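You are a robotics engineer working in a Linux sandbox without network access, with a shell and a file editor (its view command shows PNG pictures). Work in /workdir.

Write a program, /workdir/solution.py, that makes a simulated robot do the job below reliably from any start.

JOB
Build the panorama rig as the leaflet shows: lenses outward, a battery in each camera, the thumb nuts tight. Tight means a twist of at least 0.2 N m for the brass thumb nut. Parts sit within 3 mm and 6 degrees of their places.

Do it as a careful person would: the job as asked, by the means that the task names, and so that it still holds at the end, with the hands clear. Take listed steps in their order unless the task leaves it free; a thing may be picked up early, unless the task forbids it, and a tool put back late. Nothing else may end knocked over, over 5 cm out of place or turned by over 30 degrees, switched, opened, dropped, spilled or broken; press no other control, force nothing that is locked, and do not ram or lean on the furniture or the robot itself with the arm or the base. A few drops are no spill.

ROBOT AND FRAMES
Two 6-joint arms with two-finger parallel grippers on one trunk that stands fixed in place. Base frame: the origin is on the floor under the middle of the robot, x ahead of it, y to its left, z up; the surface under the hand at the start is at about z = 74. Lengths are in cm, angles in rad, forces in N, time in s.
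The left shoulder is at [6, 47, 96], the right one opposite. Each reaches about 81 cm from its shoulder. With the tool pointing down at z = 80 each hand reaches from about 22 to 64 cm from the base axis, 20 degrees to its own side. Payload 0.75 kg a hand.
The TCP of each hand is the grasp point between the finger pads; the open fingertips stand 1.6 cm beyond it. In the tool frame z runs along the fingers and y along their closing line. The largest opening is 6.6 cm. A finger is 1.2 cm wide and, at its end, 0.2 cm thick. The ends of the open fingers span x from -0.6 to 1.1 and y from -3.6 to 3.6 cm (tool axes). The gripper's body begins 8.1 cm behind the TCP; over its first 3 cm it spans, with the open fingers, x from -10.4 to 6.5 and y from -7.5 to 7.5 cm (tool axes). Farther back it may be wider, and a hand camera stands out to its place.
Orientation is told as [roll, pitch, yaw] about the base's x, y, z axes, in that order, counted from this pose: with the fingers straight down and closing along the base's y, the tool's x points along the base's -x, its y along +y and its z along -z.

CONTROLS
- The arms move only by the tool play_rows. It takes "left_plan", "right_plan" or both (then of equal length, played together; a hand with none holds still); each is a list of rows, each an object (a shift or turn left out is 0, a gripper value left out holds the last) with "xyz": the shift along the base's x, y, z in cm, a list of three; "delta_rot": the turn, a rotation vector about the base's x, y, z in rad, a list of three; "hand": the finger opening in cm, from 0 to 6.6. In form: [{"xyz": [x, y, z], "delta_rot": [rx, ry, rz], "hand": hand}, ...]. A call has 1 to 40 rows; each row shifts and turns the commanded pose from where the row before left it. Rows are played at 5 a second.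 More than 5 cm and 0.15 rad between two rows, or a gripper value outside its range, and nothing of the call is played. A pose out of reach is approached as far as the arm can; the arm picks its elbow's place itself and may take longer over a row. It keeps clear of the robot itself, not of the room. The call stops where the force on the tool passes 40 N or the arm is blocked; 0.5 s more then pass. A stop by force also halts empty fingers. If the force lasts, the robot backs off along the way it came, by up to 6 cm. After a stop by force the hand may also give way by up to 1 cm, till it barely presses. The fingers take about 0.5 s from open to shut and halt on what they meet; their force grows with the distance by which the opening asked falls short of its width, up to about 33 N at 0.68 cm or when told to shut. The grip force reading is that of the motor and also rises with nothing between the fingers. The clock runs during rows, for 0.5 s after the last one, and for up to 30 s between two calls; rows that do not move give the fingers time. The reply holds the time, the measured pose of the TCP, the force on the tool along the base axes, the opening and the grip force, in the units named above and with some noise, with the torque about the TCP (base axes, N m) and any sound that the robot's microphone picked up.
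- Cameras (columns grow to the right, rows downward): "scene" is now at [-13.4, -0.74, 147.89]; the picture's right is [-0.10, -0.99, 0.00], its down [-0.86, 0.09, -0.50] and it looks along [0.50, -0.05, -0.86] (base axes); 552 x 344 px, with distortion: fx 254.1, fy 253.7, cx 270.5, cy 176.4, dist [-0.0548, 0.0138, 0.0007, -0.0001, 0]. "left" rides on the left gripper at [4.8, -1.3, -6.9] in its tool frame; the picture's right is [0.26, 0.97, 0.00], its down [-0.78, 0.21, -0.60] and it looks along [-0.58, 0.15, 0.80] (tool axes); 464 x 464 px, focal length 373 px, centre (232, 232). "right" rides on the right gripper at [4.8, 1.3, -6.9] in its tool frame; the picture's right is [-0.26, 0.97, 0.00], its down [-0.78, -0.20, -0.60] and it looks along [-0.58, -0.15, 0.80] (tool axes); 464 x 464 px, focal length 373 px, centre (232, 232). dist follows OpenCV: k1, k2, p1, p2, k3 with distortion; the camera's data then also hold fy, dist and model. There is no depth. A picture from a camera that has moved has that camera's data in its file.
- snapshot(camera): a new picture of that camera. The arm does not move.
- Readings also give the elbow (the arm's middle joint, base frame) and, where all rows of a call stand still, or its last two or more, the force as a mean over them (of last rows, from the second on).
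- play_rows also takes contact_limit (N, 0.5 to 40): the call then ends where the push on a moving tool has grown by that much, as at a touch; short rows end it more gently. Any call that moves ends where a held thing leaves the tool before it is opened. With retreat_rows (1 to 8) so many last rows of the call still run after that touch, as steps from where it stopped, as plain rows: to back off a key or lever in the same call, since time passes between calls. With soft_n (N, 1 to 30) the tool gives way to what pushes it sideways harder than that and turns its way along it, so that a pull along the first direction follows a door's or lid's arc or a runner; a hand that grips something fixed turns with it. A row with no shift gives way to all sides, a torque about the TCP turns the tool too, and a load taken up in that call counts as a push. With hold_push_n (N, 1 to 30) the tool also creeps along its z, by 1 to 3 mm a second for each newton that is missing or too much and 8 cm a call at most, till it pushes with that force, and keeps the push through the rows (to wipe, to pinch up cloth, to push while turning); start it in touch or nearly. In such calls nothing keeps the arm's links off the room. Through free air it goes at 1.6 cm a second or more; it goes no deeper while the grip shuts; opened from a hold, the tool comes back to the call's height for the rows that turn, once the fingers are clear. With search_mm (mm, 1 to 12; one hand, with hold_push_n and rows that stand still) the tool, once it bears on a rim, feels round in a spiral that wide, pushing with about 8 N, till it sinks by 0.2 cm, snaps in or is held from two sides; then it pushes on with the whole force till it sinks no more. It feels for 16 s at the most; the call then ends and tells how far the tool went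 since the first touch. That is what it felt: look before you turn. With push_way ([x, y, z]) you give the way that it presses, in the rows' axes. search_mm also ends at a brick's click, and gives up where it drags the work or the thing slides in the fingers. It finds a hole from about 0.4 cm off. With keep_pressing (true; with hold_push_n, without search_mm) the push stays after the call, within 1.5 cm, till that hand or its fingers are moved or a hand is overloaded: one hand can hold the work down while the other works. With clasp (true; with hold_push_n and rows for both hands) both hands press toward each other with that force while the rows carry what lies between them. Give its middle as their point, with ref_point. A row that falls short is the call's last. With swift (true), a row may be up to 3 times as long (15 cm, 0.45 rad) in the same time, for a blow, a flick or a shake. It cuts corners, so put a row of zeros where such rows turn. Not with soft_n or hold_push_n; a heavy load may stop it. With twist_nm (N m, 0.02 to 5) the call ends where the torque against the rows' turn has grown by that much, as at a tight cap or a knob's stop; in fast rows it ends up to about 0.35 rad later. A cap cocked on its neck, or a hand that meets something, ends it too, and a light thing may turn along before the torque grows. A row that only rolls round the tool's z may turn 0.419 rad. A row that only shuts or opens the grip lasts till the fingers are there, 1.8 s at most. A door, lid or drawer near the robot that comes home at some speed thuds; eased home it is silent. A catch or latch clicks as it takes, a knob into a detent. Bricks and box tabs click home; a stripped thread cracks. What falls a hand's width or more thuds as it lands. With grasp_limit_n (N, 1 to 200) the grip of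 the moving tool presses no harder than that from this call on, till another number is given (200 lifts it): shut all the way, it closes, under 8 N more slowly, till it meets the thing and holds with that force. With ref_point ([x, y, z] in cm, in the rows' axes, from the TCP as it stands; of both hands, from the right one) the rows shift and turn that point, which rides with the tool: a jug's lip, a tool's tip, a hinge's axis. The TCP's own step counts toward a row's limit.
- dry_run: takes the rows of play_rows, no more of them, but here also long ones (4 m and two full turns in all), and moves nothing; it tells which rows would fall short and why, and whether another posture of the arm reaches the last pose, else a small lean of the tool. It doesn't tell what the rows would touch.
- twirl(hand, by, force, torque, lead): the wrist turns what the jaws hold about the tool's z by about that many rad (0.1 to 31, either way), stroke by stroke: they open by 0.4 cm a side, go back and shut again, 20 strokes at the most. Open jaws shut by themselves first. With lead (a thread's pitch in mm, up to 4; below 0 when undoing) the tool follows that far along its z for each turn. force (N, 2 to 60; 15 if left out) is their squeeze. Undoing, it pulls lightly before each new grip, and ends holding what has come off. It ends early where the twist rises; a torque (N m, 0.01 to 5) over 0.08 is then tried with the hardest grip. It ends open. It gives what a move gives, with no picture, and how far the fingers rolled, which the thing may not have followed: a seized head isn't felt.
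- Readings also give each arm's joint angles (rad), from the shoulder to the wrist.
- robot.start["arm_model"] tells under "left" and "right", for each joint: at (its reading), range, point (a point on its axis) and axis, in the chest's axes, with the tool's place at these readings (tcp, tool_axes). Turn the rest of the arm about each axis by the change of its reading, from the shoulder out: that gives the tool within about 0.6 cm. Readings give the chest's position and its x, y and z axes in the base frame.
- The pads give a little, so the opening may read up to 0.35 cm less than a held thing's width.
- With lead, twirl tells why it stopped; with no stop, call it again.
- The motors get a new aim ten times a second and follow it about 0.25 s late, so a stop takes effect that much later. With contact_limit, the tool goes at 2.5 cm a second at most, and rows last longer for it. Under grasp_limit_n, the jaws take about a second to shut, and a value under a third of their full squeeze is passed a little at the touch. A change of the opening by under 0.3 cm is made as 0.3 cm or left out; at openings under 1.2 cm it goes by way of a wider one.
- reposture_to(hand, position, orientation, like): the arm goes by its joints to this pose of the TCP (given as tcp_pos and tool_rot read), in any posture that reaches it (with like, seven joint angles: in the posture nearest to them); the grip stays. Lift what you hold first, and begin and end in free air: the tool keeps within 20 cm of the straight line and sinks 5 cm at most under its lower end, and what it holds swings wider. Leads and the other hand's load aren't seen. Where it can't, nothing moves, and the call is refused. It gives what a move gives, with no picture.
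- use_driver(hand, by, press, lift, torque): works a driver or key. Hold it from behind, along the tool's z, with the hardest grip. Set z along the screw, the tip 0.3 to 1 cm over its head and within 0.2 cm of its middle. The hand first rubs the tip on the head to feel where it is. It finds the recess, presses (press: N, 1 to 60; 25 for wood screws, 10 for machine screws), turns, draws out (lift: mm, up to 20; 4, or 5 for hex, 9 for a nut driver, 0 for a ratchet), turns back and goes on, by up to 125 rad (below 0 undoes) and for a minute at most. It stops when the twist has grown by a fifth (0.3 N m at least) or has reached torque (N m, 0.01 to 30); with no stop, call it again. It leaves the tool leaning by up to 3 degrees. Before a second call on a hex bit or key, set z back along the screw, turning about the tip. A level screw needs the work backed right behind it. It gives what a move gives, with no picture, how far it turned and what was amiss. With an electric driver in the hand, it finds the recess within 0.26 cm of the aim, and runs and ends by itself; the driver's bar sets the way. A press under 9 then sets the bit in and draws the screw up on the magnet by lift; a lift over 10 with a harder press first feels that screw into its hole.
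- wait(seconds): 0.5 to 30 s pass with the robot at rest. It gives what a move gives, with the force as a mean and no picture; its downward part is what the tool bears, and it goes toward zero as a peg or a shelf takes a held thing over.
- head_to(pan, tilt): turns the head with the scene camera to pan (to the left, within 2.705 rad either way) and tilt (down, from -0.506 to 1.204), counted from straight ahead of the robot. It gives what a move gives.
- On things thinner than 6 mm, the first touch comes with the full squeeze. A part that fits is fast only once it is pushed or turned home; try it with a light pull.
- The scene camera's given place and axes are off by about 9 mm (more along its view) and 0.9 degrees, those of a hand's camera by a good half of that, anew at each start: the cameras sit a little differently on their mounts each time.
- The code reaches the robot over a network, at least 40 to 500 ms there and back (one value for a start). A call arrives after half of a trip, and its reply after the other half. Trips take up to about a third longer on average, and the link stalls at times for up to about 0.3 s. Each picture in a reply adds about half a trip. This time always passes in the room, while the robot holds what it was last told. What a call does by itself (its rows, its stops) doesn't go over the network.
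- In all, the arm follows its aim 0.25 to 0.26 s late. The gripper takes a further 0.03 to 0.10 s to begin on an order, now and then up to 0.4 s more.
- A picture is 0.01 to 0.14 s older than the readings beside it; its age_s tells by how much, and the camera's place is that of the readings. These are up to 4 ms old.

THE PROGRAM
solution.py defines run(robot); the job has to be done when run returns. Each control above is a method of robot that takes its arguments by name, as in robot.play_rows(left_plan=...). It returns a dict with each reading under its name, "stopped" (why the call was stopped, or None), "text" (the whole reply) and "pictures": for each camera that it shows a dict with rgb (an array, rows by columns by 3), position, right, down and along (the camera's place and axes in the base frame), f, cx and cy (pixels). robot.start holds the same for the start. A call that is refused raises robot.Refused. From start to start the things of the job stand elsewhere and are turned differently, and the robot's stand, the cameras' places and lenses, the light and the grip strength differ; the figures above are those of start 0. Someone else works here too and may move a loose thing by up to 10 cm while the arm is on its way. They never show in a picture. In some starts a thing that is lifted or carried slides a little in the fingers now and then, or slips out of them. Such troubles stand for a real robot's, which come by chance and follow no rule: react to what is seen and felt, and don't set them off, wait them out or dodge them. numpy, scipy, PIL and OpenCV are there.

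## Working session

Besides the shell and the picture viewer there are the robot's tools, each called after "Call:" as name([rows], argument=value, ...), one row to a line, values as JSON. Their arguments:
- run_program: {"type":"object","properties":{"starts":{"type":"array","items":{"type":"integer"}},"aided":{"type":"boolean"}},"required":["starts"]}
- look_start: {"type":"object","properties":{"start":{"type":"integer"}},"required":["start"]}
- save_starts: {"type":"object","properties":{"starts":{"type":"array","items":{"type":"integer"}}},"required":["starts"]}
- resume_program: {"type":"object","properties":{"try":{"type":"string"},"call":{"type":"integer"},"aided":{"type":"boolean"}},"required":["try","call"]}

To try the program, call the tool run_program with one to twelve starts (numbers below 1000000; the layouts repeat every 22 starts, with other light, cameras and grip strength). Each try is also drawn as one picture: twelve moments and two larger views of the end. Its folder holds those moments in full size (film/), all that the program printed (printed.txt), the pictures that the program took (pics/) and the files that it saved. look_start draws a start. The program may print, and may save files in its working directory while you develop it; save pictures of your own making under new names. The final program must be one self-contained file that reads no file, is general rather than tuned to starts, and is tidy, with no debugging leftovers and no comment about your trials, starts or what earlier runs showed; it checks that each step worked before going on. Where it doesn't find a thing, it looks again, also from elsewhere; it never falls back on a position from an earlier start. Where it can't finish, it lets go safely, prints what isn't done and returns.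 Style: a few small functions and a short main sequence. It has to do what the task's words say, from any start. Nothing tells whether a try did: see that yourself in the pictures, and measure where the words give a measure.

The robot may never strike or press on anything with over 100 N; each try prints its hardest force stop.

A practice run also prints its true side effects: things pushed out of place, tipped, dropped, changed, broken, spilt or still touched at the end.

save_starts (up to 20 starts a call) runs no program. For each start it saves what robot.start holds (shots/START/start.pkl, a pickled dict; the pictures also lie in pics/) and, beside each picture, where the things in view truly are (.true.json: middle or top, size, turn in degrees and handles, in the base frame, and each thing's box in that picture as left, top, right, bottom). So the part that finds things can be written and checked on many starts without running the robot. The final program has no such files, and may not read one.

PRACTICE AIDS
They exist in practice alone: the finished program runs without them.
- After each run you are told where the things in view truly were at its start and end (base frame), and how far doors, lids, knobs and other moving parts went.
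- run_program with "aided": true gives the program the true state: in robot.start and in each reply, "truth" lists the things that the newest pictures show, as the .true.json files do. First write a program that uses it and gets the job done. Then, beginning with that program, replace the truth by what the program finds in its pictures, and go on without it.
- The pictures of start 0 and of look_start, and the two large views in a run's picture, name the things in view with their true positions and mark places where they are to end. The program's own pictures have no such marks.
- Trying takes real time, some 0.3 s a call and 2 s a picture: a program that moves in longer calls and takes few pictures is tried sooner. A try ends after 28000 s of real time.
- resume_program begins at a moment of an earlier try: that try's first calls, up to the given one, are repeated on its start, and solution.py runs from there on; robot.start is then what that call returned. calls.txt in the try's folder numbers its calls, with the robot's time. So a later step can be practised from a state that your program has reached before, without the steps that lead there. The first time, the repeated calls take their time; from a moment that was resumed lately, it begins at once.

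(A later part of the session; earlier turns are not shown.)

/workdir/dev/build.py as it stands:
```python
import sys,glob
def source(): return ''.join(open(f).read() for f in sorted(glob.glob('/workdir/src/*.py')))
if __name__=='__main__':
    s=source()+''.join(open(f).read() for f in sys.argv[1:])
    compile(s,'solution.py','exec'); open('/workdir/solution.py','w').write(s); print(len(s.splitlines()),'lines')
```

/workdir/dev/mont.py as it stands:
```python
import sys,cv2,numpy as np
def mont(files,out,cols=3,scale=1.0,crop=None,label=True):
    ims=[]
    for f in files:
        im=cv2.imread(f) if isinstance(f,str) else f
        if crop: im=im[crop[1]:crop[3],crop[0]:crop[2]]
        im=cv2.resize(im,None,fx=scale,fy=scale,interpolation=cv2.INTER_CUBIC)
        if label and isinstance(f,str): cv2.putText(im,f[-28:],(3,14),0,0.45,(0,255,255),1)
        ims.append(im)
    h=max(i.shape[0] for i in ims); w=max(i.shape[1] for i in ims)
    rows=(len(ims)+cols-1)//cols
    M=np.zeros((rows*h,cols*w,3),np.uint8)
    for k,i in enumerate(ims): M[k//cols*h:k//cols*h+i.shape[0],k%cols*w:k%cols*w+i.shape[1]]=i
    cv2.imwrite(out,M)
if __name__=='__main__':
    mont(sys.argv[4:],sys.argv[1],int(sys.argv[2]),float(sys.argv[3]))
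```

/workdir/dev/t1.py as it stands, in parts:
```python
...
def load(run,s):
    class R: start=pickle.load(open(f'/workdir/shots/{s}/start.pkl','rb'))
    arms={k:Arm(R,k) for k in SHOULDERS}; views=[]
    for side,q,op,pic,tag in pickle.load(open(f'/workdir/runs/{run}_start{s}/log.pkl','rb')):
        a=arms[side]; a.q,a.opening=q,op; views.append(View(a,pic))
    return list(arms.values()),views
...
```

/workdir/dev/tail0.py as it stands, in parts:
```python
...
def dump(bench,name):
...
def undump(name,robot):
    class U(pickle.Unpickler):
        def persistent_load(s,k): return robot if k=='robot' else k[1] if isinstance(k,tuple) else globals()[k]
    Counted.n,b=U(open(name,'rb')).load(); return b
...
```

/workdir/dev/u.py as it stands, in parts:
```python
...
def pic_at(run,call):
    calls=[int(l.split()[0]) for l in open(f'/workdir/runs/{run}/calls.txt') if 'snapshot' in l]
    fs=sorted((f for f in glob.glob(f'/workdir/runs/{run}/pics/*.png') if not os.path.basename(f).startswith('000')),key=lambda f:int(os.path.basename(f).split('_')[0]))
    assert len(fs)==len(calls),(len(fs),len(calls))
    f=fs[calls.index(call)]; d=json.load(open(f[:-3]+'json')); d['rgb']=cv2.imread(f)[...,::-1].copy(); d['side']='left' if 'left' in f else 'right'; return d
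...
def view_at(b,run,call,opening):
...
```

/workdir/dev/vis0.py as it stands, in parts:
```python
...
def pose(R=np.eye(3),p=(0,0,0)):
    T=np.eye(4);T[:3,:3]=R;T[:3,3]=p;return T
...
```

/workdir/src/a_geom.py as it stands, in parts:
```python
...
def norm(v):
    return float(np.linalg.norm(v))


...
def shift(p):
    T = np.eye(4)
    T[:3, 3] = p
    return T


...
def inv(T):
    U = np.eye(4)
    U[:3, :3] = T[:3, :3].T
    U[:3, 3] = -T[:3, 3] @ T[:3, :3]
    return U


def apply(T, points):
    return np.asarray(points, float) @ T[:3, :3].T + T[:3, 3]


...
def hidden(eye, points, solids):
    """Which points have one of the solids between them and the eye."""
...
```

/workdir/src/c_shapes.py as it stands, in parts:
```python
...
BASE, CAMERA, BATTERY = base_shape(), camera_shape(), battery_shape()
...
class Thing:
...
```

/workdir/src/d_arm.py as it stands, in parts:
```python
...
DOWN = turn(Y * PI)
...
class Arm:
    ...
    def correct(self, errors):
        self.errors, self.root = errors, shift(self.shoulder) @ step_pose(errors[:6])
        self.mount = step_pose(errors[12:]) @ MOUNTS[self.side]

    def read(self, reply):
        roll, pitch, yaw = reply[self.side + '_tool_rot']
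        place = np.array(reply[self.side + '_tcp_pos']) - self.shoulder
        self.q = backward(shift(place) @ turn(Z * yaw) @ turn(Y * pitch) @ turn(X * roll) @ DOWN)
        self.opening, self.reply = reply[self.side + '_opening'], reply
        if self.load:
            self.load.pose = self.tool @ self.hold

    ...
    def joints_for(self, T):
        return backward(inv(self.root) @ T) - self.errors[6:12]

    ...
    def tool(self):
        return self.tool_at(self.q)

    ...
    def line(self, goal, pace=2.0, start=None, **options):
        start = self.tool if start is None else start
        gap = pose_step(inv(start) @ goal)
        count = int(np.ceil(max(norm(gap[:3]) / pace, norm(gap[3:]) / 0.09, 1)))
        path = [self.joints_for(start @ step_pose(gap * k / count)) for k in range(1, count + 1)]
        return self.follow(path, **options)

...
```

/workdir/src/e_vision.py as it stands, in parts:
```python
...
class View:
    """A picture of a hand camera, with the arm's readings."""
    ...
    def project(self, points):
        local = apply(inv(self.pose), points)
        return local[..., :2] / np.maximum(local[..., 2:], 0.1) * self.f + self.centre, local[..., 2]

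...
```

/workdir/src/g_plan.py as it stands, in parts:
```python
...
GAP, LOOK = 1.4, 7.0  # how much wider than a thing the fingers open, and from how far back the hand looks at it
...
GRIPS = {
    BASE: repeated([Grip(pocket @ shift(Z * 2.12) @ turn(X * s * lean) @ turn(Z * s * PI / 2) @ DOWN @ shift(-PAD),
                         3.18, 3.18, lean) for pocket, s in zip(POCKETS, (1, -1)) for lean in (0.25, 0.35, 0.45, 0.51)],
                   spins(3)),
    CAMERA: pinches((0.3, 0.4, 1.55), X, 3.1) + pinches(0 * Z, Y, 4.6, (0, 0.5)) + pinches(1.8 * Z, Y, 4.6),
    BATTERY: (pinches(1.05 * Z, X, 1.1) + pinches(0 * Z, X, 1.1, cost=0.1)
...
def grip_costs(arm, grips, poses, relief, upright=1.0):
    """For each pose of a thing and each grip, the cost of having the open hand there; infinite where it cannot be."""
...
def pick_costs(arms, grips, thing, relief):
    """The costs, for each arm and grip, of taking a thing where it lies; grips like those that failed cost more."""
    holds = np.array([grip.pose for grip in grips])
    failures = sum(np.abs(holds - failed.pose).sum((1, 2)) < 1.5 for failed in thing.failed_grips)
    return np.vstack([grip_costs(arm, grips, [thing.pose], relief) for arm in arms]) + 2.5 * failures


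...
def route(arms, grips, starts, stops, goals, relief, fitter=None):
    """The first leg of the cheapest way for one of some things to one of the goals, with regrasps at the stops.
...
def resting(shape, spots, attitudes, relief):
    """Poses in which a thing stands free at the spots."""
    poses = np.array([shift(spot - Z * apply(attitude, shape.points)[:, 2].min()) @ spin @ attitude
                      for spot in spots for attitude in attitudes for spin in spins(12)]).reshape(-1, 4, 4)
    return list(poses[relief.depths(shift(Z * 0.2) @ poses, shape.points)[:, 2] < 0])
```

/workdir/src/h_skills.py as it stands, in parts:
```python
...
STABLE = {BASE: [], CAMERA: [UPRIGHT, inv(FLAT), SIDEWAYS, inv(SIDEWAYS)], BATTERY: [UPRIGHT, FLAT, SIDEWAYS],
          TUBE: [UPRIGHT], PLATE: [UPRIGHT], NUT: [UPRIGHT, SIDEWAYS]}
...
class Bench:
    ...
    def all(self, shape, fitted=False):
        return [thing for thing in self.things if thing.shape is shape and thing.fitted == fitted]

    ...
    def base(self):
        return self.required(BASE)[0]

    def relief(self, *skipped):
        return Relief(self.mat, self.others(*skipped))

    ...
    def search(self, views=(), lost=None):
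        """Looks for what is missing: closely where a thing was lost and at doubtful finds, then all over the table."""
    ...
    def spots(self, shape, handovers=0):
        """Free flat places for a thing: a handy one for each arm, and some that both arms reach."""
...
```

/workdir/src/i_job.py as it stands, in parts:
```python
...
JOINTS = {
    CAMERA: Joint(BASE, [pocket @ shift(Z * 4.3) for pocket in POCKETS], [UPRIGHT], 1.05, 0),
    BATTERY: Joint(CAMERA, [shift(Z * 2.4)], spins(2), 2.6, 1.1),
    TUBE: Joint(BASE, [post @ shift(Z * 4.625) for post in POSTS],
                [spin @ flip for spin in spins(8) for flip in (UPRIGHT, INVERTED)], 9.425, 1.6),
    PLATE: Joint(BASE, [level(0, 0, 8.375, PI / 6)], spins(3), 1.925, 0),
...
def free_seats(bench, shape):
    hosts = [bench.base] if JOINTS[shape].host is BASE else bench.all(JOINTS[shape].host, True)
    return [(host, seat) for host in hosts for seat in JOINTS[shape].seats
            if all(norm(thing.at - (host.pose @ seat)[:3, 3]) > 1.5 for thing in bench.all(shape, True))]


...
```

View /workdir/view/a.png

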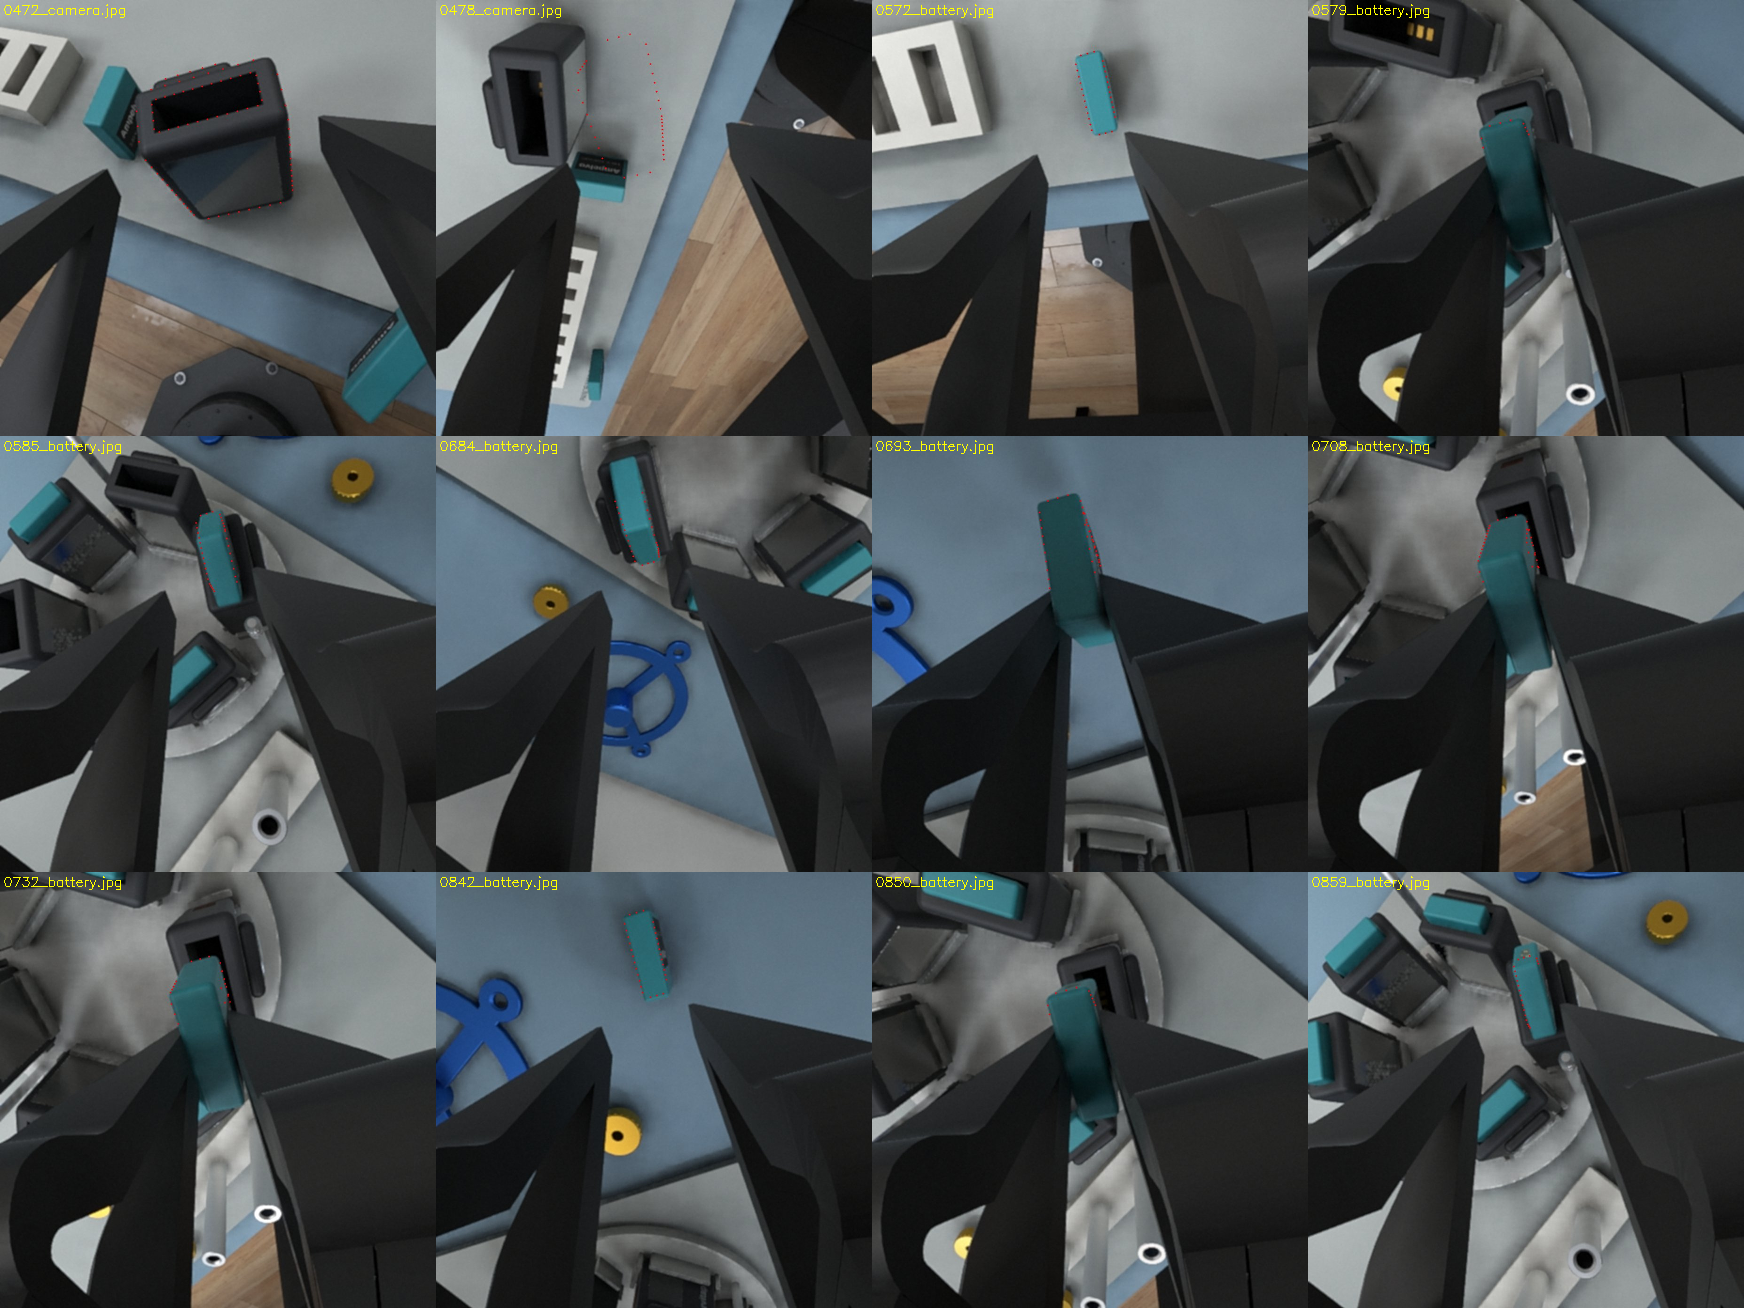

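```bash
cd /workdir && python3 - <<'EOF'
exec(open('/workdir/dev/u.py').read())
def legof(b,shape):
    j=JOINTS[shape]; seats=[(h,s@t) for h,s in free_seats(b,shape) for t in j.twins]; goals=[shift(Z*j.short)@h.pose@s for h,s in seats]
    things=b.all(shape); relief=b.relief(*things[:len(things)==1])
    starts=[(t,pick_costs(b.arms,GRIPS[shape],t,b.relief(t))) for t in things]
    stops=resting(shape,b.spots(shape,3),STABLE[shape],b.relief())
    return route(b.arms,GRIPS[shape],starts,stops,goals,relief,b.right),goals,relief,starts,stops
b=undump('runs/030_start12/s472.pkl',None); a=b.right; leg=legof(b,CAMERA)[0]
g=leg.thing.pose@leg.grip.pose@shift(-Z*LOOK)
print('q',a.q,'aim',a.aim,a.reply['right_joint angles'],'goal',a.joints_for(g),g[:3,3]); print(a.leads)
b=undump('runs/030_start12/s474.pkl',None); a=b.right; print('q',a.q,a.reply['right_joint angles'],a.reply['text'][-400:])
print('---16')
import glob
print(sorted(int(f.split('/s')[-1][:-4]) for f in glob.glob('runs/030_start16/s*.pkl'))[-8:])
b=undump('runs/030_start16/s553.pkl',None); leg,goals,relief,starts,stops=legof(b,BATTERY)
c=grip_costs(b.right,GRIPS[BATTERY],goals,relief,12.); print(c.min(),[g[:3,3] for g in goals],[norm((g[:3,3]-b.right.shoulder)[:2]) for g in goals],starts[0][1].min(1),len(stops))
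print([ (b.right.joints_for(shift(g[:3,3]+Z)@DOWN)) for g in goals[:1]], b.site[:3,3], b.base.at, norm((b.site[:3,3]-b.right.shoulder)[:2]))
for t in b.things: print(t.shape.name,t.at,t.fitted,np.degrees(np.arccos(t.pose[2,2])).round())
EOF
awk -F'[][]' '$2>=520 && $2<=570' runs/030_start19/log.txt | cut -c1-260; awk -F'[][]' '$2>=530 && $2<=556' runs/030_start16/log.txt | cut -c1-160
```

```text
route camera [2.72]
q [ 1.24  0.59  1.93 -1.91  0.61 -0.69] aim [ 1.3   0.46  2.03 -1.85  0.64 -0.72] [1.241, 0.593, 0.0, 1.932, -1.908, 0.611, -0.689] goal [ 1.01  0.86  0.84  0.02  1.44 -1.09] [35.78  0.7  87.23]
[[ 0.05 -0.11  0.09  0.06  0.03 -0.03]
 [ 0.06 -0.09  0.11  0.06  0.04 -0.01]]
q [ 1.24  0.74  1.61 -1.32  0.8  -0.71] [1.237, 0.744, 0.0, 1.607, -1.318, 0.805, -0.714] 14.08]
right joints allow a turn about the tool's z of: [3.665, -2.269]
chest position: [0.01, 0.01, 96.0]
chest axes: [[1.0, 0.0, 0.0], [0.0, 1.0, 0.0], [0.0, 0.0, 1.0]]
head pan, tilt: [0.133, 0.904]
stops so far: 1, the hardest at 40 N
stopped in row 14 (right hand): the force on the tool passed its limit at 40 N (the readings are from after the stop); the commanded pose is now the measured one
---16
[498, 520, 536, 553, 567, 583, 598, 611]
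route battery [inf]
inf [array([ 52.93, -39.24,  82.61]), array([ 52.93, -39.24,  82.61])] [47.566148298480044, 47.566148298480044] [1.66 2.23] 180
[array([ 0.17,  0.57,  1.5 , -0.03,  1.1 ,  0.17])] [ 51.25 -33.5   74.8 ] [ 51.22 -33.51  74.89] 47.220890504097866
base [ 51.22 -33.51  74.89] False 0.0
leaflet [ 73.41 -10.28  74.13] False 0.0
tray [38.96 22.22 74.73] False 0.0
stand [ 39.12 -22.76  74.75] False 0.0
tube [ 39.14 -27.76  79.5 ] False 0.0
tube [ 39.12 -22.76  79.5 ] False 0.0
tube [ 39.1  -17.76  79.51] False 0.0
plate [ 53.55 -53.17  74.1 ] False 0.0
camera [ 52.98 -39.35  79.11] True 3.0
camera [ 47.14 -37.76  79.15] True 1.0
camera [ 55.29 -29.16  79.18] True 0.0
camera [ 57.13 -34.89  79.21] True 0.0
camera [ 45.54 -32.15  79.11] True 1.0
camera [ 49.52 -27.8   79.17] True 0.0
battery [ 45.51 -32.04  81.59] True 1.0
battery [34.19 13.21 76.5 ] False 0.0
battery [ 57.07 -34.89  81.58] True 0.0
battery [ 49.53 -27.75  81.55] True 0.0
battery [ 47.15 -37.75  81.65] True 1.0
battery [ 55.38 -29.11  81.54] True 0.0
nut [35.84 -9.39 75.73] False 1.0
nut [ 46.3  -15.21  75.71] False 1.0
nut [ 42.69 -46.44  74.92] False 1.0
[520]   refit battery 0.44 44 [ 0.03 -0.12  0.  ] [ 2.39 -0.01  0.42]
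[520] LOST battery [30.76  1.79 76.5 ]
[520] search {'battery': 1} [array([30.76,  1.79, 76.5 ])]
[532]     battery [30.78  2.84 75.42] 0.82 390 90
[532] === STATE 532 1308.1
[532] route battery [12.94]
[532] leg battery [30.78  2.84 75.42] left -> [34.5  -5.75 76.5 ] None
[534]   refit battery 0.72 72 [-0.01  0.03 -0.07] [-0.72  0.26  0.29]
[538]   shut battery left [ 0.06  0.05 -0.06] 3.07 (3.2, 3.2, 0.36000000000000004) lean 31
[542]   hold battery 0.51 53 [-0.05  0.01  0.09] [-0.14  3.05 -0.18] 3.07
[544]   down [-0.01  0.01  0.09]
[547]   refit battery 0.62 72 [ 0.14 -0.11  0.08] [0.54 0.46 0.79]
[547] === STATE 547 1308.1
[547] route battery [4.07]
[547] leg battery [34.63 -5.85 76.58] right -> [ 51.   -30.62  82.63] 0
[549] STOP left stopped in row 9 (left hand): the force on the tool passed its limit at 40 N (the readings are from after the stop); the commanded pose is now the measured one [3.7, -8.5, -1.6] [41.73 -1.99 79.14]
[551]   refit battery 0.00 34 [-0.02  0.04  0.  ] [-157.09   87.85    2.05]
[551] LOST battery [34.63 -5.85 76.58]
[551] search {'battery': 1} [array([34.63, -5.85, 76.58])]
[555] STOP right stopped in row 4 (left hand): the arm was blocked (hand on the other arm); the commanded pose is now the measured one [4.2, 5.5, 3.0] [37.23 -6.91 85.66]
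[567]     battery [36.58 -3.31 76.52] 0.73 312 0
[567] === STATE 567 1412.3
[567] route battery [4.06]
[567] leg battery [36.58 -3.31 76.52] right -> [ 51.   -30.62  82.63] 1
[569]   refit battery 0.69 61 [ 0.05 -0.   -0.01] [-0.65 -2.19  0.4 ]
[531]   hold battery 0.62 33 [-0.04  0.04  0.02] [-0.28 -0.12  0.07] 0.99
[533]   down [ 0.02 -0.08 -0.11]
[536]   refit battery 0.86 42 [ 0.01  0.07 -0.03] [-0.24 -1.65  0.22]
[536] === STATE 536 1181.0
[536] route battery [4.12 9.2 ]
[536] leg battery [35.78  0.24 76.47] right -> [ 45.47 -32.08  82.66] 2
[539]   refit battery 0.86 42 [-0.08  0.04 -0.05] [-0.25  4.   -0.47]
[543]   shut battery right [-0.03 -0.04  0.2 ] 0.99 (1.1, 1.1, 0.0) lean 2
[547]   hold battery 0.76 31 [ 0.04  0.04 -0.07] [-0.84  1.09 -0.09] 0.99
[547]   refit camera 0.61 56 [ 0.07 -0.03 -0.06] [-0.05 -0.15  0.19]
[548]     ready mm [-0.74  0.05  4.44] rot [0.08 0.44 0.07] F [1.7, 1.7, 1.9] 
[549]     peck mm [ 0.67 -0.01 -9.61] rot [-0.05 -0.26  0.42] F [1.8, -0.4, 3.3] 
[550]     down mm [  0.44   0.04 -14.7 ] rot [-0.09 -0.38  0.52] F [0.4, -0.6, 8.4] 
[553]   refit battery 0.78 18 [-0.03  0.07  0.09] [-0.23 -0.22 -0.54]
[553] === STATE 553 1248.2
[553] route battery [inf]
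[553] route battery [2.71]
[553] park battery [34.19 13.21 76.5 ] left -> [51.5  35.25 76.51] (3.2, 3.2, 0.0)
[556]   refit battery 0.76 78 [ 0.06 -0.03 -0.07] [0.26 0.28 0.43]
```

```bash
cd /workdir && python3 - <<'EOF'
exec(open('/workdir/dev/u.py').read())
import glob
for s in (0,1,2,6,8,9,10,11,12,13,16,19):
    out=[]
    for n in sorted(int(f.split('/s')[-1][:-4]) for f in glob.glob(f'runs/030_start{s}/s*.pkl')):
        b=undump(f'runs/030_start{s}/s{n}.pkl',None)
        for a in b.arms:
            m=np.abs(a.leads.mean(0)).max()
            if m>0.015: out.append(f'{n}{a.side[0]}:{m:.2f}')
    print(s,' '.join(out))
b=undump('runs/030_start19/s547.pkl',None); a=b.left; print(a.q,a.aim,a.leads,a.reply['text'])
b=undump('runs/030_start19/s532.pkl',None); a=b.left; print(a.q,a.aim,a.leads)
b=undump('runs/030_start12/s441.pkl',None); a=b.right; print(a.q,a.aim,a.leads)
b=undump('runs/030_start12/s456.pkl',None); a=b.right; print(a.q,a.aim,a.leads)
b=undump('runs/030_start11/s430.pkl',None); a=b.left; print(a.reply['text'][-900:]); print([k for k in a.reply])
EOF
```

```text
0 166l:0.02 215l:0.02 231l:0.02 250l:0.02 372r:0.02 397l:0.02 444l:0.02 466l:0.02 546r:0.02 562r:0.03
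1 224l:0.02 254l:0.02 269l:0.02 289l:0.02 303l:0.02 335l:0.02 421l:0.02 486l:0.02 501r:0.02 585r:0.02 637r:0.02 993r:0.02
2 84l:0.02 116l:0.03 116r:0.02 156r:0.02 170r:0.02 208r:0.02 237r:0.02 268l:0.02 268r:0.02 282l:0.02 301l:0.02 317r:0.02 335l:0.02 335r:0.03 349l:0.02 380r:0.02 395l:0.02 413r:0.02 429r:0.02 448l:0.02 462r:0.03 481r:0.03 497r:0.02 514r:0.02 533l:0.02 551l:0.02 571l:0.02 588l:0.02 588r:0.03 605l:0.02 605r:0.02 629l:0.02 659l:0.02 684l:0.02 688l:0.02 865l:0.02 1069l:0.02
6 232l:0.02 268l:0.02 287l:0.02 303l:0.02 303r:0.02 537r:0.02 637r:0.02 660r:0.02 1023r:0.02
8 172l:0.02 235r:0.02 251l:0.02 274l:0.02 290l:0.03 306l:0.02 371l:0.02 388l:0.02 411l:0.02 425l:0.04 443l:0.02 458l:0.02 458r:0.02 607r:0.02
9 160r:0.02 196l:0.02 226l:0.30 260l:0.02 260r:0.02 312l:0.02 326r:0.02 342l:0.02 360l:0.02 376l:0.02 376r:0.02 412l:0.03 447l:0.02 447r:0.02 477r:0.02 491l:0.03 491r:0.02 527r:0.06 550r:0.10 567r:0.06 584r:0.06 604r:0.12 629r:0.08 648r:0.13 673r:0.11 702r:0.10 720r:0.08 741r:0.23 756r:0.04 776r:0.14 780r:0.08 927r:0.07 1095r:0.08
10 141r:0.02 198r:0.02 296l:0.02 296r:0.02 310l:0.02 338r:0.02 355r:0.02 372r:0.02 387r:0.02 405l:0.02 405r:0.04 450r:0.02 485l:0.02 485r:0.02 501l:0.02 501r:0.02 570r:0.02 587r:0.02 602r:0.02 630r:0.02 661r:0.02 1016r:0.02
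11 317l:0.02 430l:0.99 441l:1.88 443l:2.19 446l:2.94
12 235r:0.02 269r:0.02 472r:0.10 488r:0.02 569r:0.02 585l:0.02 631l:0.02 648l:0.02 663l:0.02 682l:0.02 697l:0.02 745l:0.02 791l:0.02 840l:0.02 859l:0.02 885l:0.02 906l:0.02 927l:0.02 984l:0.02 1037l:0.02 1037r:0.02 1053l:0.02 1075l:0.02 1090l:0.02 1115l:0.02 1131l:0.02 1131r:0.02 1135l:0.02 1304l:0.02 1467l:0.02
13 224l:0.02 224r:0.02 383l:0.02 399l:0.02 415l:0.02 571l:0.02
16 149r:0.02 163l:0.02 163r:0.02 244r:0.02 277l:0.02 277r:0.02 381r:0.02 398r:0.02
19 189r:0.02 269l:0.02 360l:0.02 377l:0.02 395l:0.02 431l:0.02 547l:0.11 567l:0.02 583l:0.02 602l:0.02 622l:0.02 638l:0.02 654l:0.02 669l:0.02 686l:0.02 702l:0.02 706l:0.02 858l:0.02 858r:0.02 1010l:0.02 1010r:0.02
[-1.31  0.88  1.64  1.93  0.72 -2.47] [-1.43  0.69  1.85  1.88  0.81 -2.52] [[-0.12 -0.17 -0.   -0.06  0.02 -0.05]
 [-0.    0.01  0.22 -0.01  0.09  0.  ]] time: 1366.7
left_tcp_pos: [32.53, -4.95, 76.73]
left_tool_rot: [-0.002, -1.075, -0.536]
left_ft_force: [3.4, -8.4, -7.7]
left_torque: [0.04, 0.06, -0.17]
left_opening: 4.59
left_grip_force: 0.2
left_joint angles: [1.311, 0.878, 0.0, 1.639, -1.932, 0.716, 2.47]
left_elbow: [12.9, 21.0, 110.6]
left hand out of reach, approached as far as the arm can: row 1 (row 1: the arm would meet the robot's body; short by 1.3 cm and 0.017 rad)
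right_tcp_pos: [29.81, -38.82, 100.2]
right_tool_rot: [-0.033, 0.0, 0.002]
right_ft_force: [-0.5, -0.4, 0.1]
right_torque: [0.0, -0.03, -0.01]
right_opening: 4.59
right_grip_force: 0.0
right_joint angles: [0.356, -0.326, 0.0, 2.103, -0.031, 1.375, 0.36]
right_elbow: [2.28, -48.39, 126.31]
left joints allow a turn about the tool's z of: [1.396, -0.524]
chest position: [0.01, 0.01, 96.0]
chest axes: [[1.0, 0.0, 0.0], [0.0, 1.0, 0.0], [0.0, 0.0, 1.0]]
head pan, tilt: [-0.037, 0.953]
[-1.18  0.78  0.76  0.    1.49 -2.31] [-1.19  0.76  0.75  0.    1.49 -2.32] [[-0.   -0.02 -0.   -0.    0.   -0.01]
 [ 0.    0.01  0.01 -0.   -0.   -0.01]]
[-0.12  0.24  2.07 -0.16  0.87 -1.35] [-0.11  0.21  2.06 -0.16  0.87 -1.36] [[-0.   -0.01 -0.01  0.   -0.01 -0.01]
 [ 0.01  0.01  0.01  0.    0.   -0.  ]]
[-0.12  0.27  2.04  0.17  0.88  1.04] [-0.13  0.24  2.03  0.17  0.88  1.05] [[-0.   -0.01 -0.01 -0.   -0.01 -0.01]
 [ 0.01  0.01  0.01  0.    0.    0.  ]]
 900.7
left_tcp_pos: [31.13, -3.16, 89.73]
left_tool_rot: [0.094, -0.138, 0.927]
left_ft_force: [-3.3, 7.1, 0.9]
left_torque: [-0.06, -0.08, -0.1]
left_opening: 6.59
left_grip_force: 0.1
left_joint angles: [1.134, 1.114, 0.0, 0.271, -0.08, 1.904, 2.046]
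left_elbow: [18.49, 20.19, 103.91]
left hand out of reach, approached as far as the arm can: row 10 (row 10: the arm is stretched; short by 0.7 cm and 0.017 rad)
right_tcp_pos: [29.82, -38.2, 100.15]
right_tool_rot: [-0.009, -0.009, -0.049]
right_ft_force: [1.1, 0.4, 0.3]
right_torque: [0.02, 0.01, -0.04]
right_opening: 2.48
right_grip_force: 0.1
right_joint angles: [0.363, -0.328, 0.0, 2.107, -0.01, 1.36, 0.414]
right_elbow: [2.21, -48.4, 126.29]
left joints allow a turn about the tool's z of: [5.061, -0.873]
chest position: [0.01, 0.01, 96.0]
chest axes: [[1.0, 0.0, 0.0], [0.0, 1.0, 0.0], [0.0, 0.0, 1.0]]
head pan, tilt: [-0.113, 0.876]
['stopped', 'text', 'time', 'left_tcp_pos', 'left_tool_rot', 'left_ft_force', 'left_torque', 'left_opening', 'left_grip_force', 'left_joint angles', 'left_elbow', 'left hand out of reach, approached as far as the arm can', 'right_tcp_pos', 'right_tool_rot', 'right_ft_force', 'right_torque', 'right_opening', 'right_grip_force', 'right_joint angles', 'right_elbow', "left joints allow a turn about the tool's z of", 'chest position', 'chest axes', 'head pan, tilt']
```

```bash
cd /workdir && cat >> dev/u.py <<'EOF'
def legof(b,shape):
    j=JOINTS[shape]; seats=[(h,s@t) for h,s in free_seats(b,shape) for t in j.twins]; goals=[shift(Z*j.short)@h.pose@s for h,s in seats]
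    things=b.all(shape); relief=b.relief(*things[:len(things)==1])
    starts=[(t,pick_costs(b.arms,GRIPS[shape],t,b.relief(t))) for t in things]
    stops=resting(shape,b.spots(shape,3),STABLE[shape],b.relief())
    return route(b.arms,GRIPS[shape],starts,stops,goals,relief,b.right),goals,relief,starts,stops
EOF
cat > dev/d1.py <<'EOF'
# dataset of first in-hand pictures
exec(open('/workdir/dev/u.py').read())
import re
log=lambda *a:0
D=[]
for s in sys.argv[2:]:
    run=f'030_start{s}'; L=open(f'runs/{run}/log.txt').read().split('\n')
    for i,l in enumerate(L):
        m=re.match(r'\[(\d+)\] === STATE',l)
        if not m or i+5>=len(L) or ' leg ' not in L[i+2] or ' shut ' not in L[i+4] or ' hold ' not in L[i+5]: continue
        shape=globals()[L[i+2].split()[2].upper()]; b=undump(f'runs/{run}/s{m[1]}.pkl',None); leg=legof(b,shape)[0]
        off=np.array(re.search(r'shut \w+ \w+ \[(.*?)\]',L[i+4])[1].split(),float); call=int(L[i+5][1:].split(']')[0]); op=float(L[i+5].split()[-1])
        H=shift(-off*[1,0,1])@inv(leg.grip.pose); v=view_at(b,run,call,op)
        D.append(dict(run=run,call=call,shape=shape.name,side=leg.arm.side,errors=leg.arm.errors,q=v.q,opening=op,hold=H,width=leg.grip.width,goal=leg.goal,line=L[i+5],next=L[i+6:i+11]))
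    print(s,len(D),flush=True)
pickle.dump(D,open(sys.argv[1],'wb'))
EOF
(python3 dev/d1.py dev/hA.pkl 0 1 2 6 8 9 > /tmp/a.txt 2>&1 &); python3 dev/d1.py dev/hB.pkl 10 11 12 13 16 19; sleep 20; cat /tmp/a.txt
grep -h "hold battery" runs/030_start*/log.txt | awk '{w=($NF<2)?"narrow":"wide"; n[w]++; c[w]+=$5; s[w]+=$4} END{for(w in n)print w,n[w],c[w]/n[w],s[w]/n[w]}'
for s in 0 1 2 6 8 9 10 11 12 13 16 19; do python3 - $s <<'EOF'
import re,sys,numpy as np
for l in open(f'/workdir/runs/030_start{sys.argv[1]}/log.txt'):
    if ' hold ' in l:
        a,b=[np.array(x.split(),float) for x in re.findall(r'\[([^\]]*)\]',l)[1:3]]
        if np.linalg.norm(a)>0.45 or np.linalg.norm(b)>6 or float(l.split()[3])<0.45: print(sys.argv[1],l.strip())
EOF
done
```

```text
10 30
11 43
12 78
13 115
16 137
0 27
1 56
2 86
6 114
8 143
narrow 133 32.1955 0.626165
wide 23 49.4348 0.683478
0 [265]   hold camera 0.19 23 [ 0.52 -0.04 -0.87] [-0.13 14.97  0.17] 4.61
1 [364]   hold battery 0.55 36 [-0.19  0.1   1.23] [ 0.57 -2.63  0.09] 0.99
1 [465]   hold battery 0.58 35 [-0.03  0.02  0.55] [-0.43  0.39  0.03] 0.99
2 [95]   hold base 0.80 100 [0.15 0.13 0.8 ] [-3.61 -0.11  0.93] 3.19
2 [262]   hold camera 0.84 62 [-0.08 -0.01  0.53] [0.63 0.42 0.12] 3.05
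2 [492]   hold battery 0.43 28 [-0.04  0.02  0.  ] [-0.05 -0.44  0.05] 1.01
6 [97]   hold plate 0.88 124 [ 0.45 -0.01 -0.36] [ 0.43 -0.77  1.77] 2.71
9 [221]   hold camera 0.71 57 [0.31 0.01 1.94] [-0.34 14.06 -0.73] 3.04
9 [353]   hold camera 0.78 60 [-0.09 -0.01  0.51] [ 0.29 -3.78  0.32] 3.01
9 [442]   hold battery 0.49 5 [-0.34  0.09  0.11] [  0.14 -11.04   0.19] 0.98
9 [522]   hold battery 0.54 58 [ 0.25 -0.01  0.49] [-0.08  5.48  0.19] 3.08
9 [562]   hold battery 0.79 60 [ 0.04 -0.01 -0.03] [-0.31 -6.47 -0.  ] 3.08
11 [160]   hold camera 0.57 69 [0.01 0.17 1.55] [-0.47  5.49  1.1 ] 3.07
11 [171]   hold camera 0.87 63 [-0.52 -0.26  0.09] [ 2.37 -6.07 -1.17] 3.03
11 [366]   hold camera 0.82 61 [0.13 0.06 0.63] [-0.66  3.64  0.21] 3.03
11 [414]   hold battery 0.60 50 [-0.07 -0.02 -0.88] [  0.05 -22.66   0.04] 3.11
12 [313]   hold camera 0.73 71 [-0.03 -0.    1.67] [-0.04  0.   -0.52] 3.04
12 [579]   hold battery 0.57 9 [-0.6  -0.11 -0.37] [ -0.01 -28.87  -0.23] 0.97
12 [693]   hold battery 0.45 39 [ 0.23 -0.02 -0.79] [ 0.71 32.9   0.24] 0.97
12 [740]   hold battery 0.48 24 [-0.22 -0.14  0.68] [-0.57  0.16 -0.26] 0.97
12 [786]   hold battery 0.40 22 [-0.09  0.03  0.35] [ 1.48 -2.66  0.13] 0.97
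12 [817]   hold battery 0.52 38 [-0.13 -0.   -0.02] [-0.25 -7.61  0.01] 0.97
12 [835]   hold battery 0.41 30 [-0.03  0.    0.23] [ 0.67 -2.22  0.03] 0.97
12 [850]   hold battery 0.62 10 [-0.5  -0.08 -0.4 ] [  0.05 -28.75  -0.23] 0.97
12 [956]   hold plate 0.67 128 [-0.1  -0.01 -0.01] [-1.2   0.84 -8.66] 2.77
12 [968]   hold plate 0.78 130 [ 0.21  0.04 -0.07] [-1.68  6.97 -0.64] 2.73
12 [979]   hold plate 0.76 125 [ 0.28 -0.06  0.04] [ 2.11  9.84 -2.91] 2.69
12 [1022]   hold plate 0.56 117 [-0.21  0.02 -0.01] [ 0.41 -8.5   0.08] 2.69
12 [1032]   hold plate 0.82 143 [-0.22 -0.01 -0.22] [ -0.66 -10.93  -2.84] 2.69
13 [540]   hold battery 0.66 41 [-0.03  0.03  1.15] [ 0.14 16.68 -0.26] 3.09
13 [628]   hold battery 0.73 48 [0.25 0.03 0.99] [ 0.02 23.84 -0.1 ] 3.08
19 [475]   hold battery 0.05 20 [-0.56 -0.   -0.5 ] [-0.01 -0.25  0.  ] 3.14
19 [515]   hold battery 0.75 35 [0.2  0.03 1.28] [-0.32 25.86  0.32] 3.07Traceback (most recent call last):
  File "/workdir/dev/d1.py", line 13, in <module>
    H=shift(-off*[1,0,1])@inv(leg.grip.pose); v=view_at(b,run,call,op)
                                                ~~~~~~~^^^^^^^^^^^^^^^
  File "<string>", line 26, in view_at
  File "<string>", line 23, in pic_at
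ValueError: 577 is not in list
```

```bash
cd /workdir && cat /tmp/a.txt | tail -3; sed -i 's/^        H=shift(-off\*\[1,0,1\])@inv(leg.grip.pose); v=view_at(b,run,call,op)/        H=shift(-off*[1,0,1])@inv(leg.grip.pose)\n        try: v=view_at(b,run,call,op)\n        except ValueError: continue/' dev/d1.py && (python3 dev/d1.py dev/hB.pkl 10 11 12 > /tmp/b.txt 2>&1 &) ; python3 dev/d1.py dev/hC.pkl 13 16 19; sleep 8; ls -la dev/h?.pkl; sed -n '548,562p' runs/030_start19/calls.txt
```

```text
2 86
6 114
8 143
13 37
16 59
19 82
-rw-r--r-- 1 agent agent 166385 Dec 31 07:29 dev/hA.pkl
-rw-r--r-- 1 agent agent  73841 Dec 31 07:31 dev/hB.pkl
-rw-r--r-- 1 agent agent  75665 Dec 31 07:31 dev/hC.pkl
548 1369.4 s play_rows
549 1371.9 s play_rows
550 1378.3 s play_rows
551 1378.5 s snapshot
552 1380.3 s play_rows
553 1381.7 s play_rows
554 1383.3 s play_rows
555 1386.3 s play_rows
556 1395.1 s play_rows
557 1396.2 s reposture_to
558 1400.0 s play_rows
559 1400.2 s snapshot
560 1404.3 s play_rows
561 1404.6 s snapshot
562 1408.7 s play_rows
```

```bash
cd /workdir && cat > dev/d2.py <<'EOF'
exec(open('/workdir/dev/u.py').read())
D=sum((pickle.load(open(f'dev/h{k}.pkl','rb')) for k in 'ABC'),[])
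B=undump('runs/030_start0/s166.pkl',None)
def setup(d):
    a=getattr(B,d['side']); a.correct(d['errors']); a.q,a.opening,a.width=d['q'],d['opening'],d['width']
    v=View(a,pic_at(d['run'],d['call'])); a.load,a.hold=Thing(globals()[d['shape'].upper()],v.tool@d['hold']),d['hold']; a.snap=lambda:v
    return a,v
def fmask(v,solids):
    px=np.indices((464,464))[::-1].reshape(2,-1).T; r=np.c_[px-v.centre,np.full(len(px),v.f)]; P=apply(v.pose,r/v.f*30)
    return hidden(v.eye,P,solids).reshape(464,464)
if __name__=='__main__':
    ims=[]
    sel=[d for d in D if d['shape']=='battery' and d['opening']<2]
    for d in [x for x in sel if x['side']=='right'][::17][:4]+[x for x in sel if x['side']=='left'][::11][:4]:
        a,v=setup(d); im=np.uint8(255*(v.rgb[...,::-1]/255.)**.55).copy()
        for sol,col in ((v.fingers,(0,255,255)),(v.fingers-[0,0,0,.12],(0,0,255))):
            cv2.drawContours(im,cv2.findContours(np.uint8(fmask(v,sol)),cv2.RETR_LIST,cv2.CHAIN_APPROX_NONE)[0],-1,col,1)
        ims.append(im)
    mont(ims,'view/a.png',4,1)
EOF
python3 dev/d2.py
```

```text
(no output)
```

View /workdir/view/a.png

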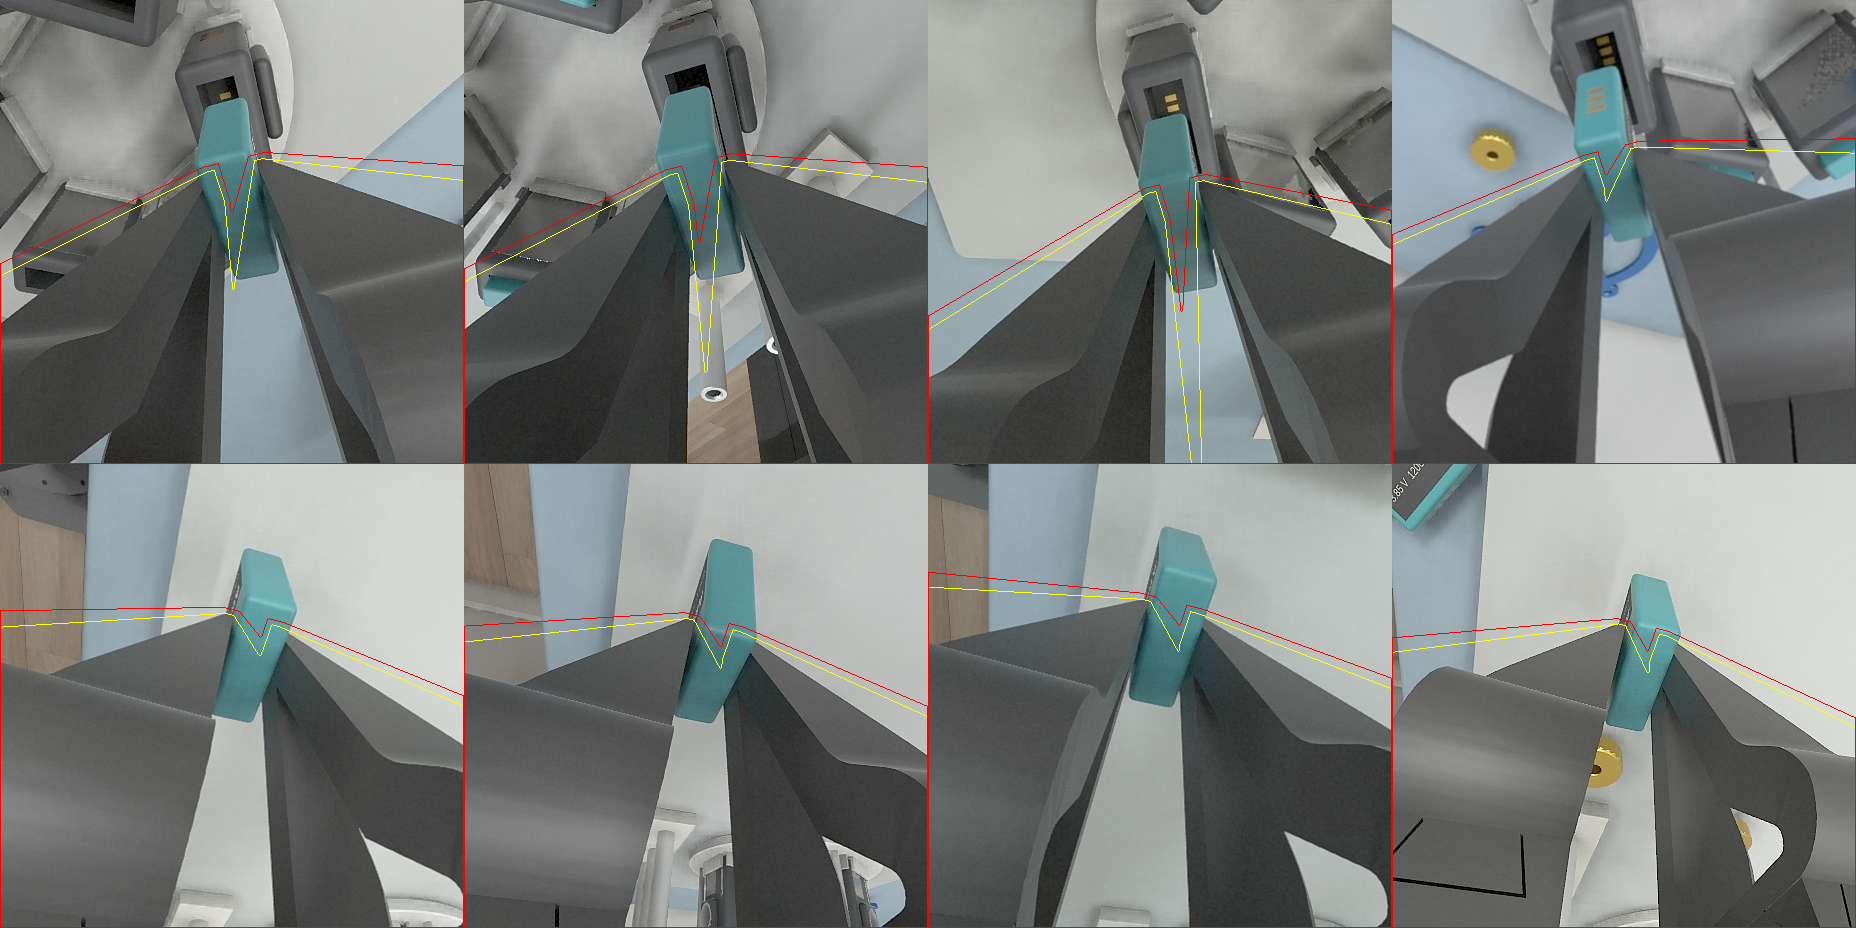

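```bash
cd /workdir && cat > dev/d3.py <<'EOF'
exec(open('/workdir/dev/d2.py').read().split("if __name__")[0])
ims=[]
for run,side in (('030_start0','right'),('030_start8','right'),('030_start8','left')):
    b=undump(sorted(glob.glob(f'runs/{run}/s???.pkl'))[0],None); a=getattr(b,side)
    fs=sorted(glob.glob(f'runs/{run}/pics/*{side}.png'))[1:18]
    d=json.load(open(fs[0][:-3]+'json')); st=np.array([cv2.imread(f) for f in fs]); d['rgb']=np.uint8(np.percentile(st,75,axis=0))[...,::-1].copy()
    a.opening=6.6; v=View(a,d); im=np.uint8(255*(v.rgb[...,::-1]/255.)**.55)
    zs,xs=np.mgrid[2.5:-5:-0.02,-3:3:0.02]
    for y in (-3.3,3.3):
        P=np.stack([xs,0*xs+y,zs],-1); u=v.project(apply(v.tool,P))[0].astype(np.float32)
        r=cv2.remap(im,u,None,cv2.INTER_LINEAR)
        for x in range(-2,3): cv2.line(r,(int((x+3)*50),0),(int((x+3)*50),400),(0,255,0) if x==0 else (0,120,0),1)
        for z in range(-4,3): cv2.line(r,(0,int((2.5-z)*50)),(300,int((2.5-z)*50)),(0,255,0) if z==0 else (0,120,0),1)
        ims.append(r)
    ims.append(cv2.resize(im,(375,375)))
cv2.imwrite('view/a.png',cv2.resize(np.vstack([np.hstack(ims[k:k+3]) for k in (0,3,6)]),None,fx=1.3,fy=1.3))
EOF
python3 dev/d3.py
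```

```text
(no output)
```

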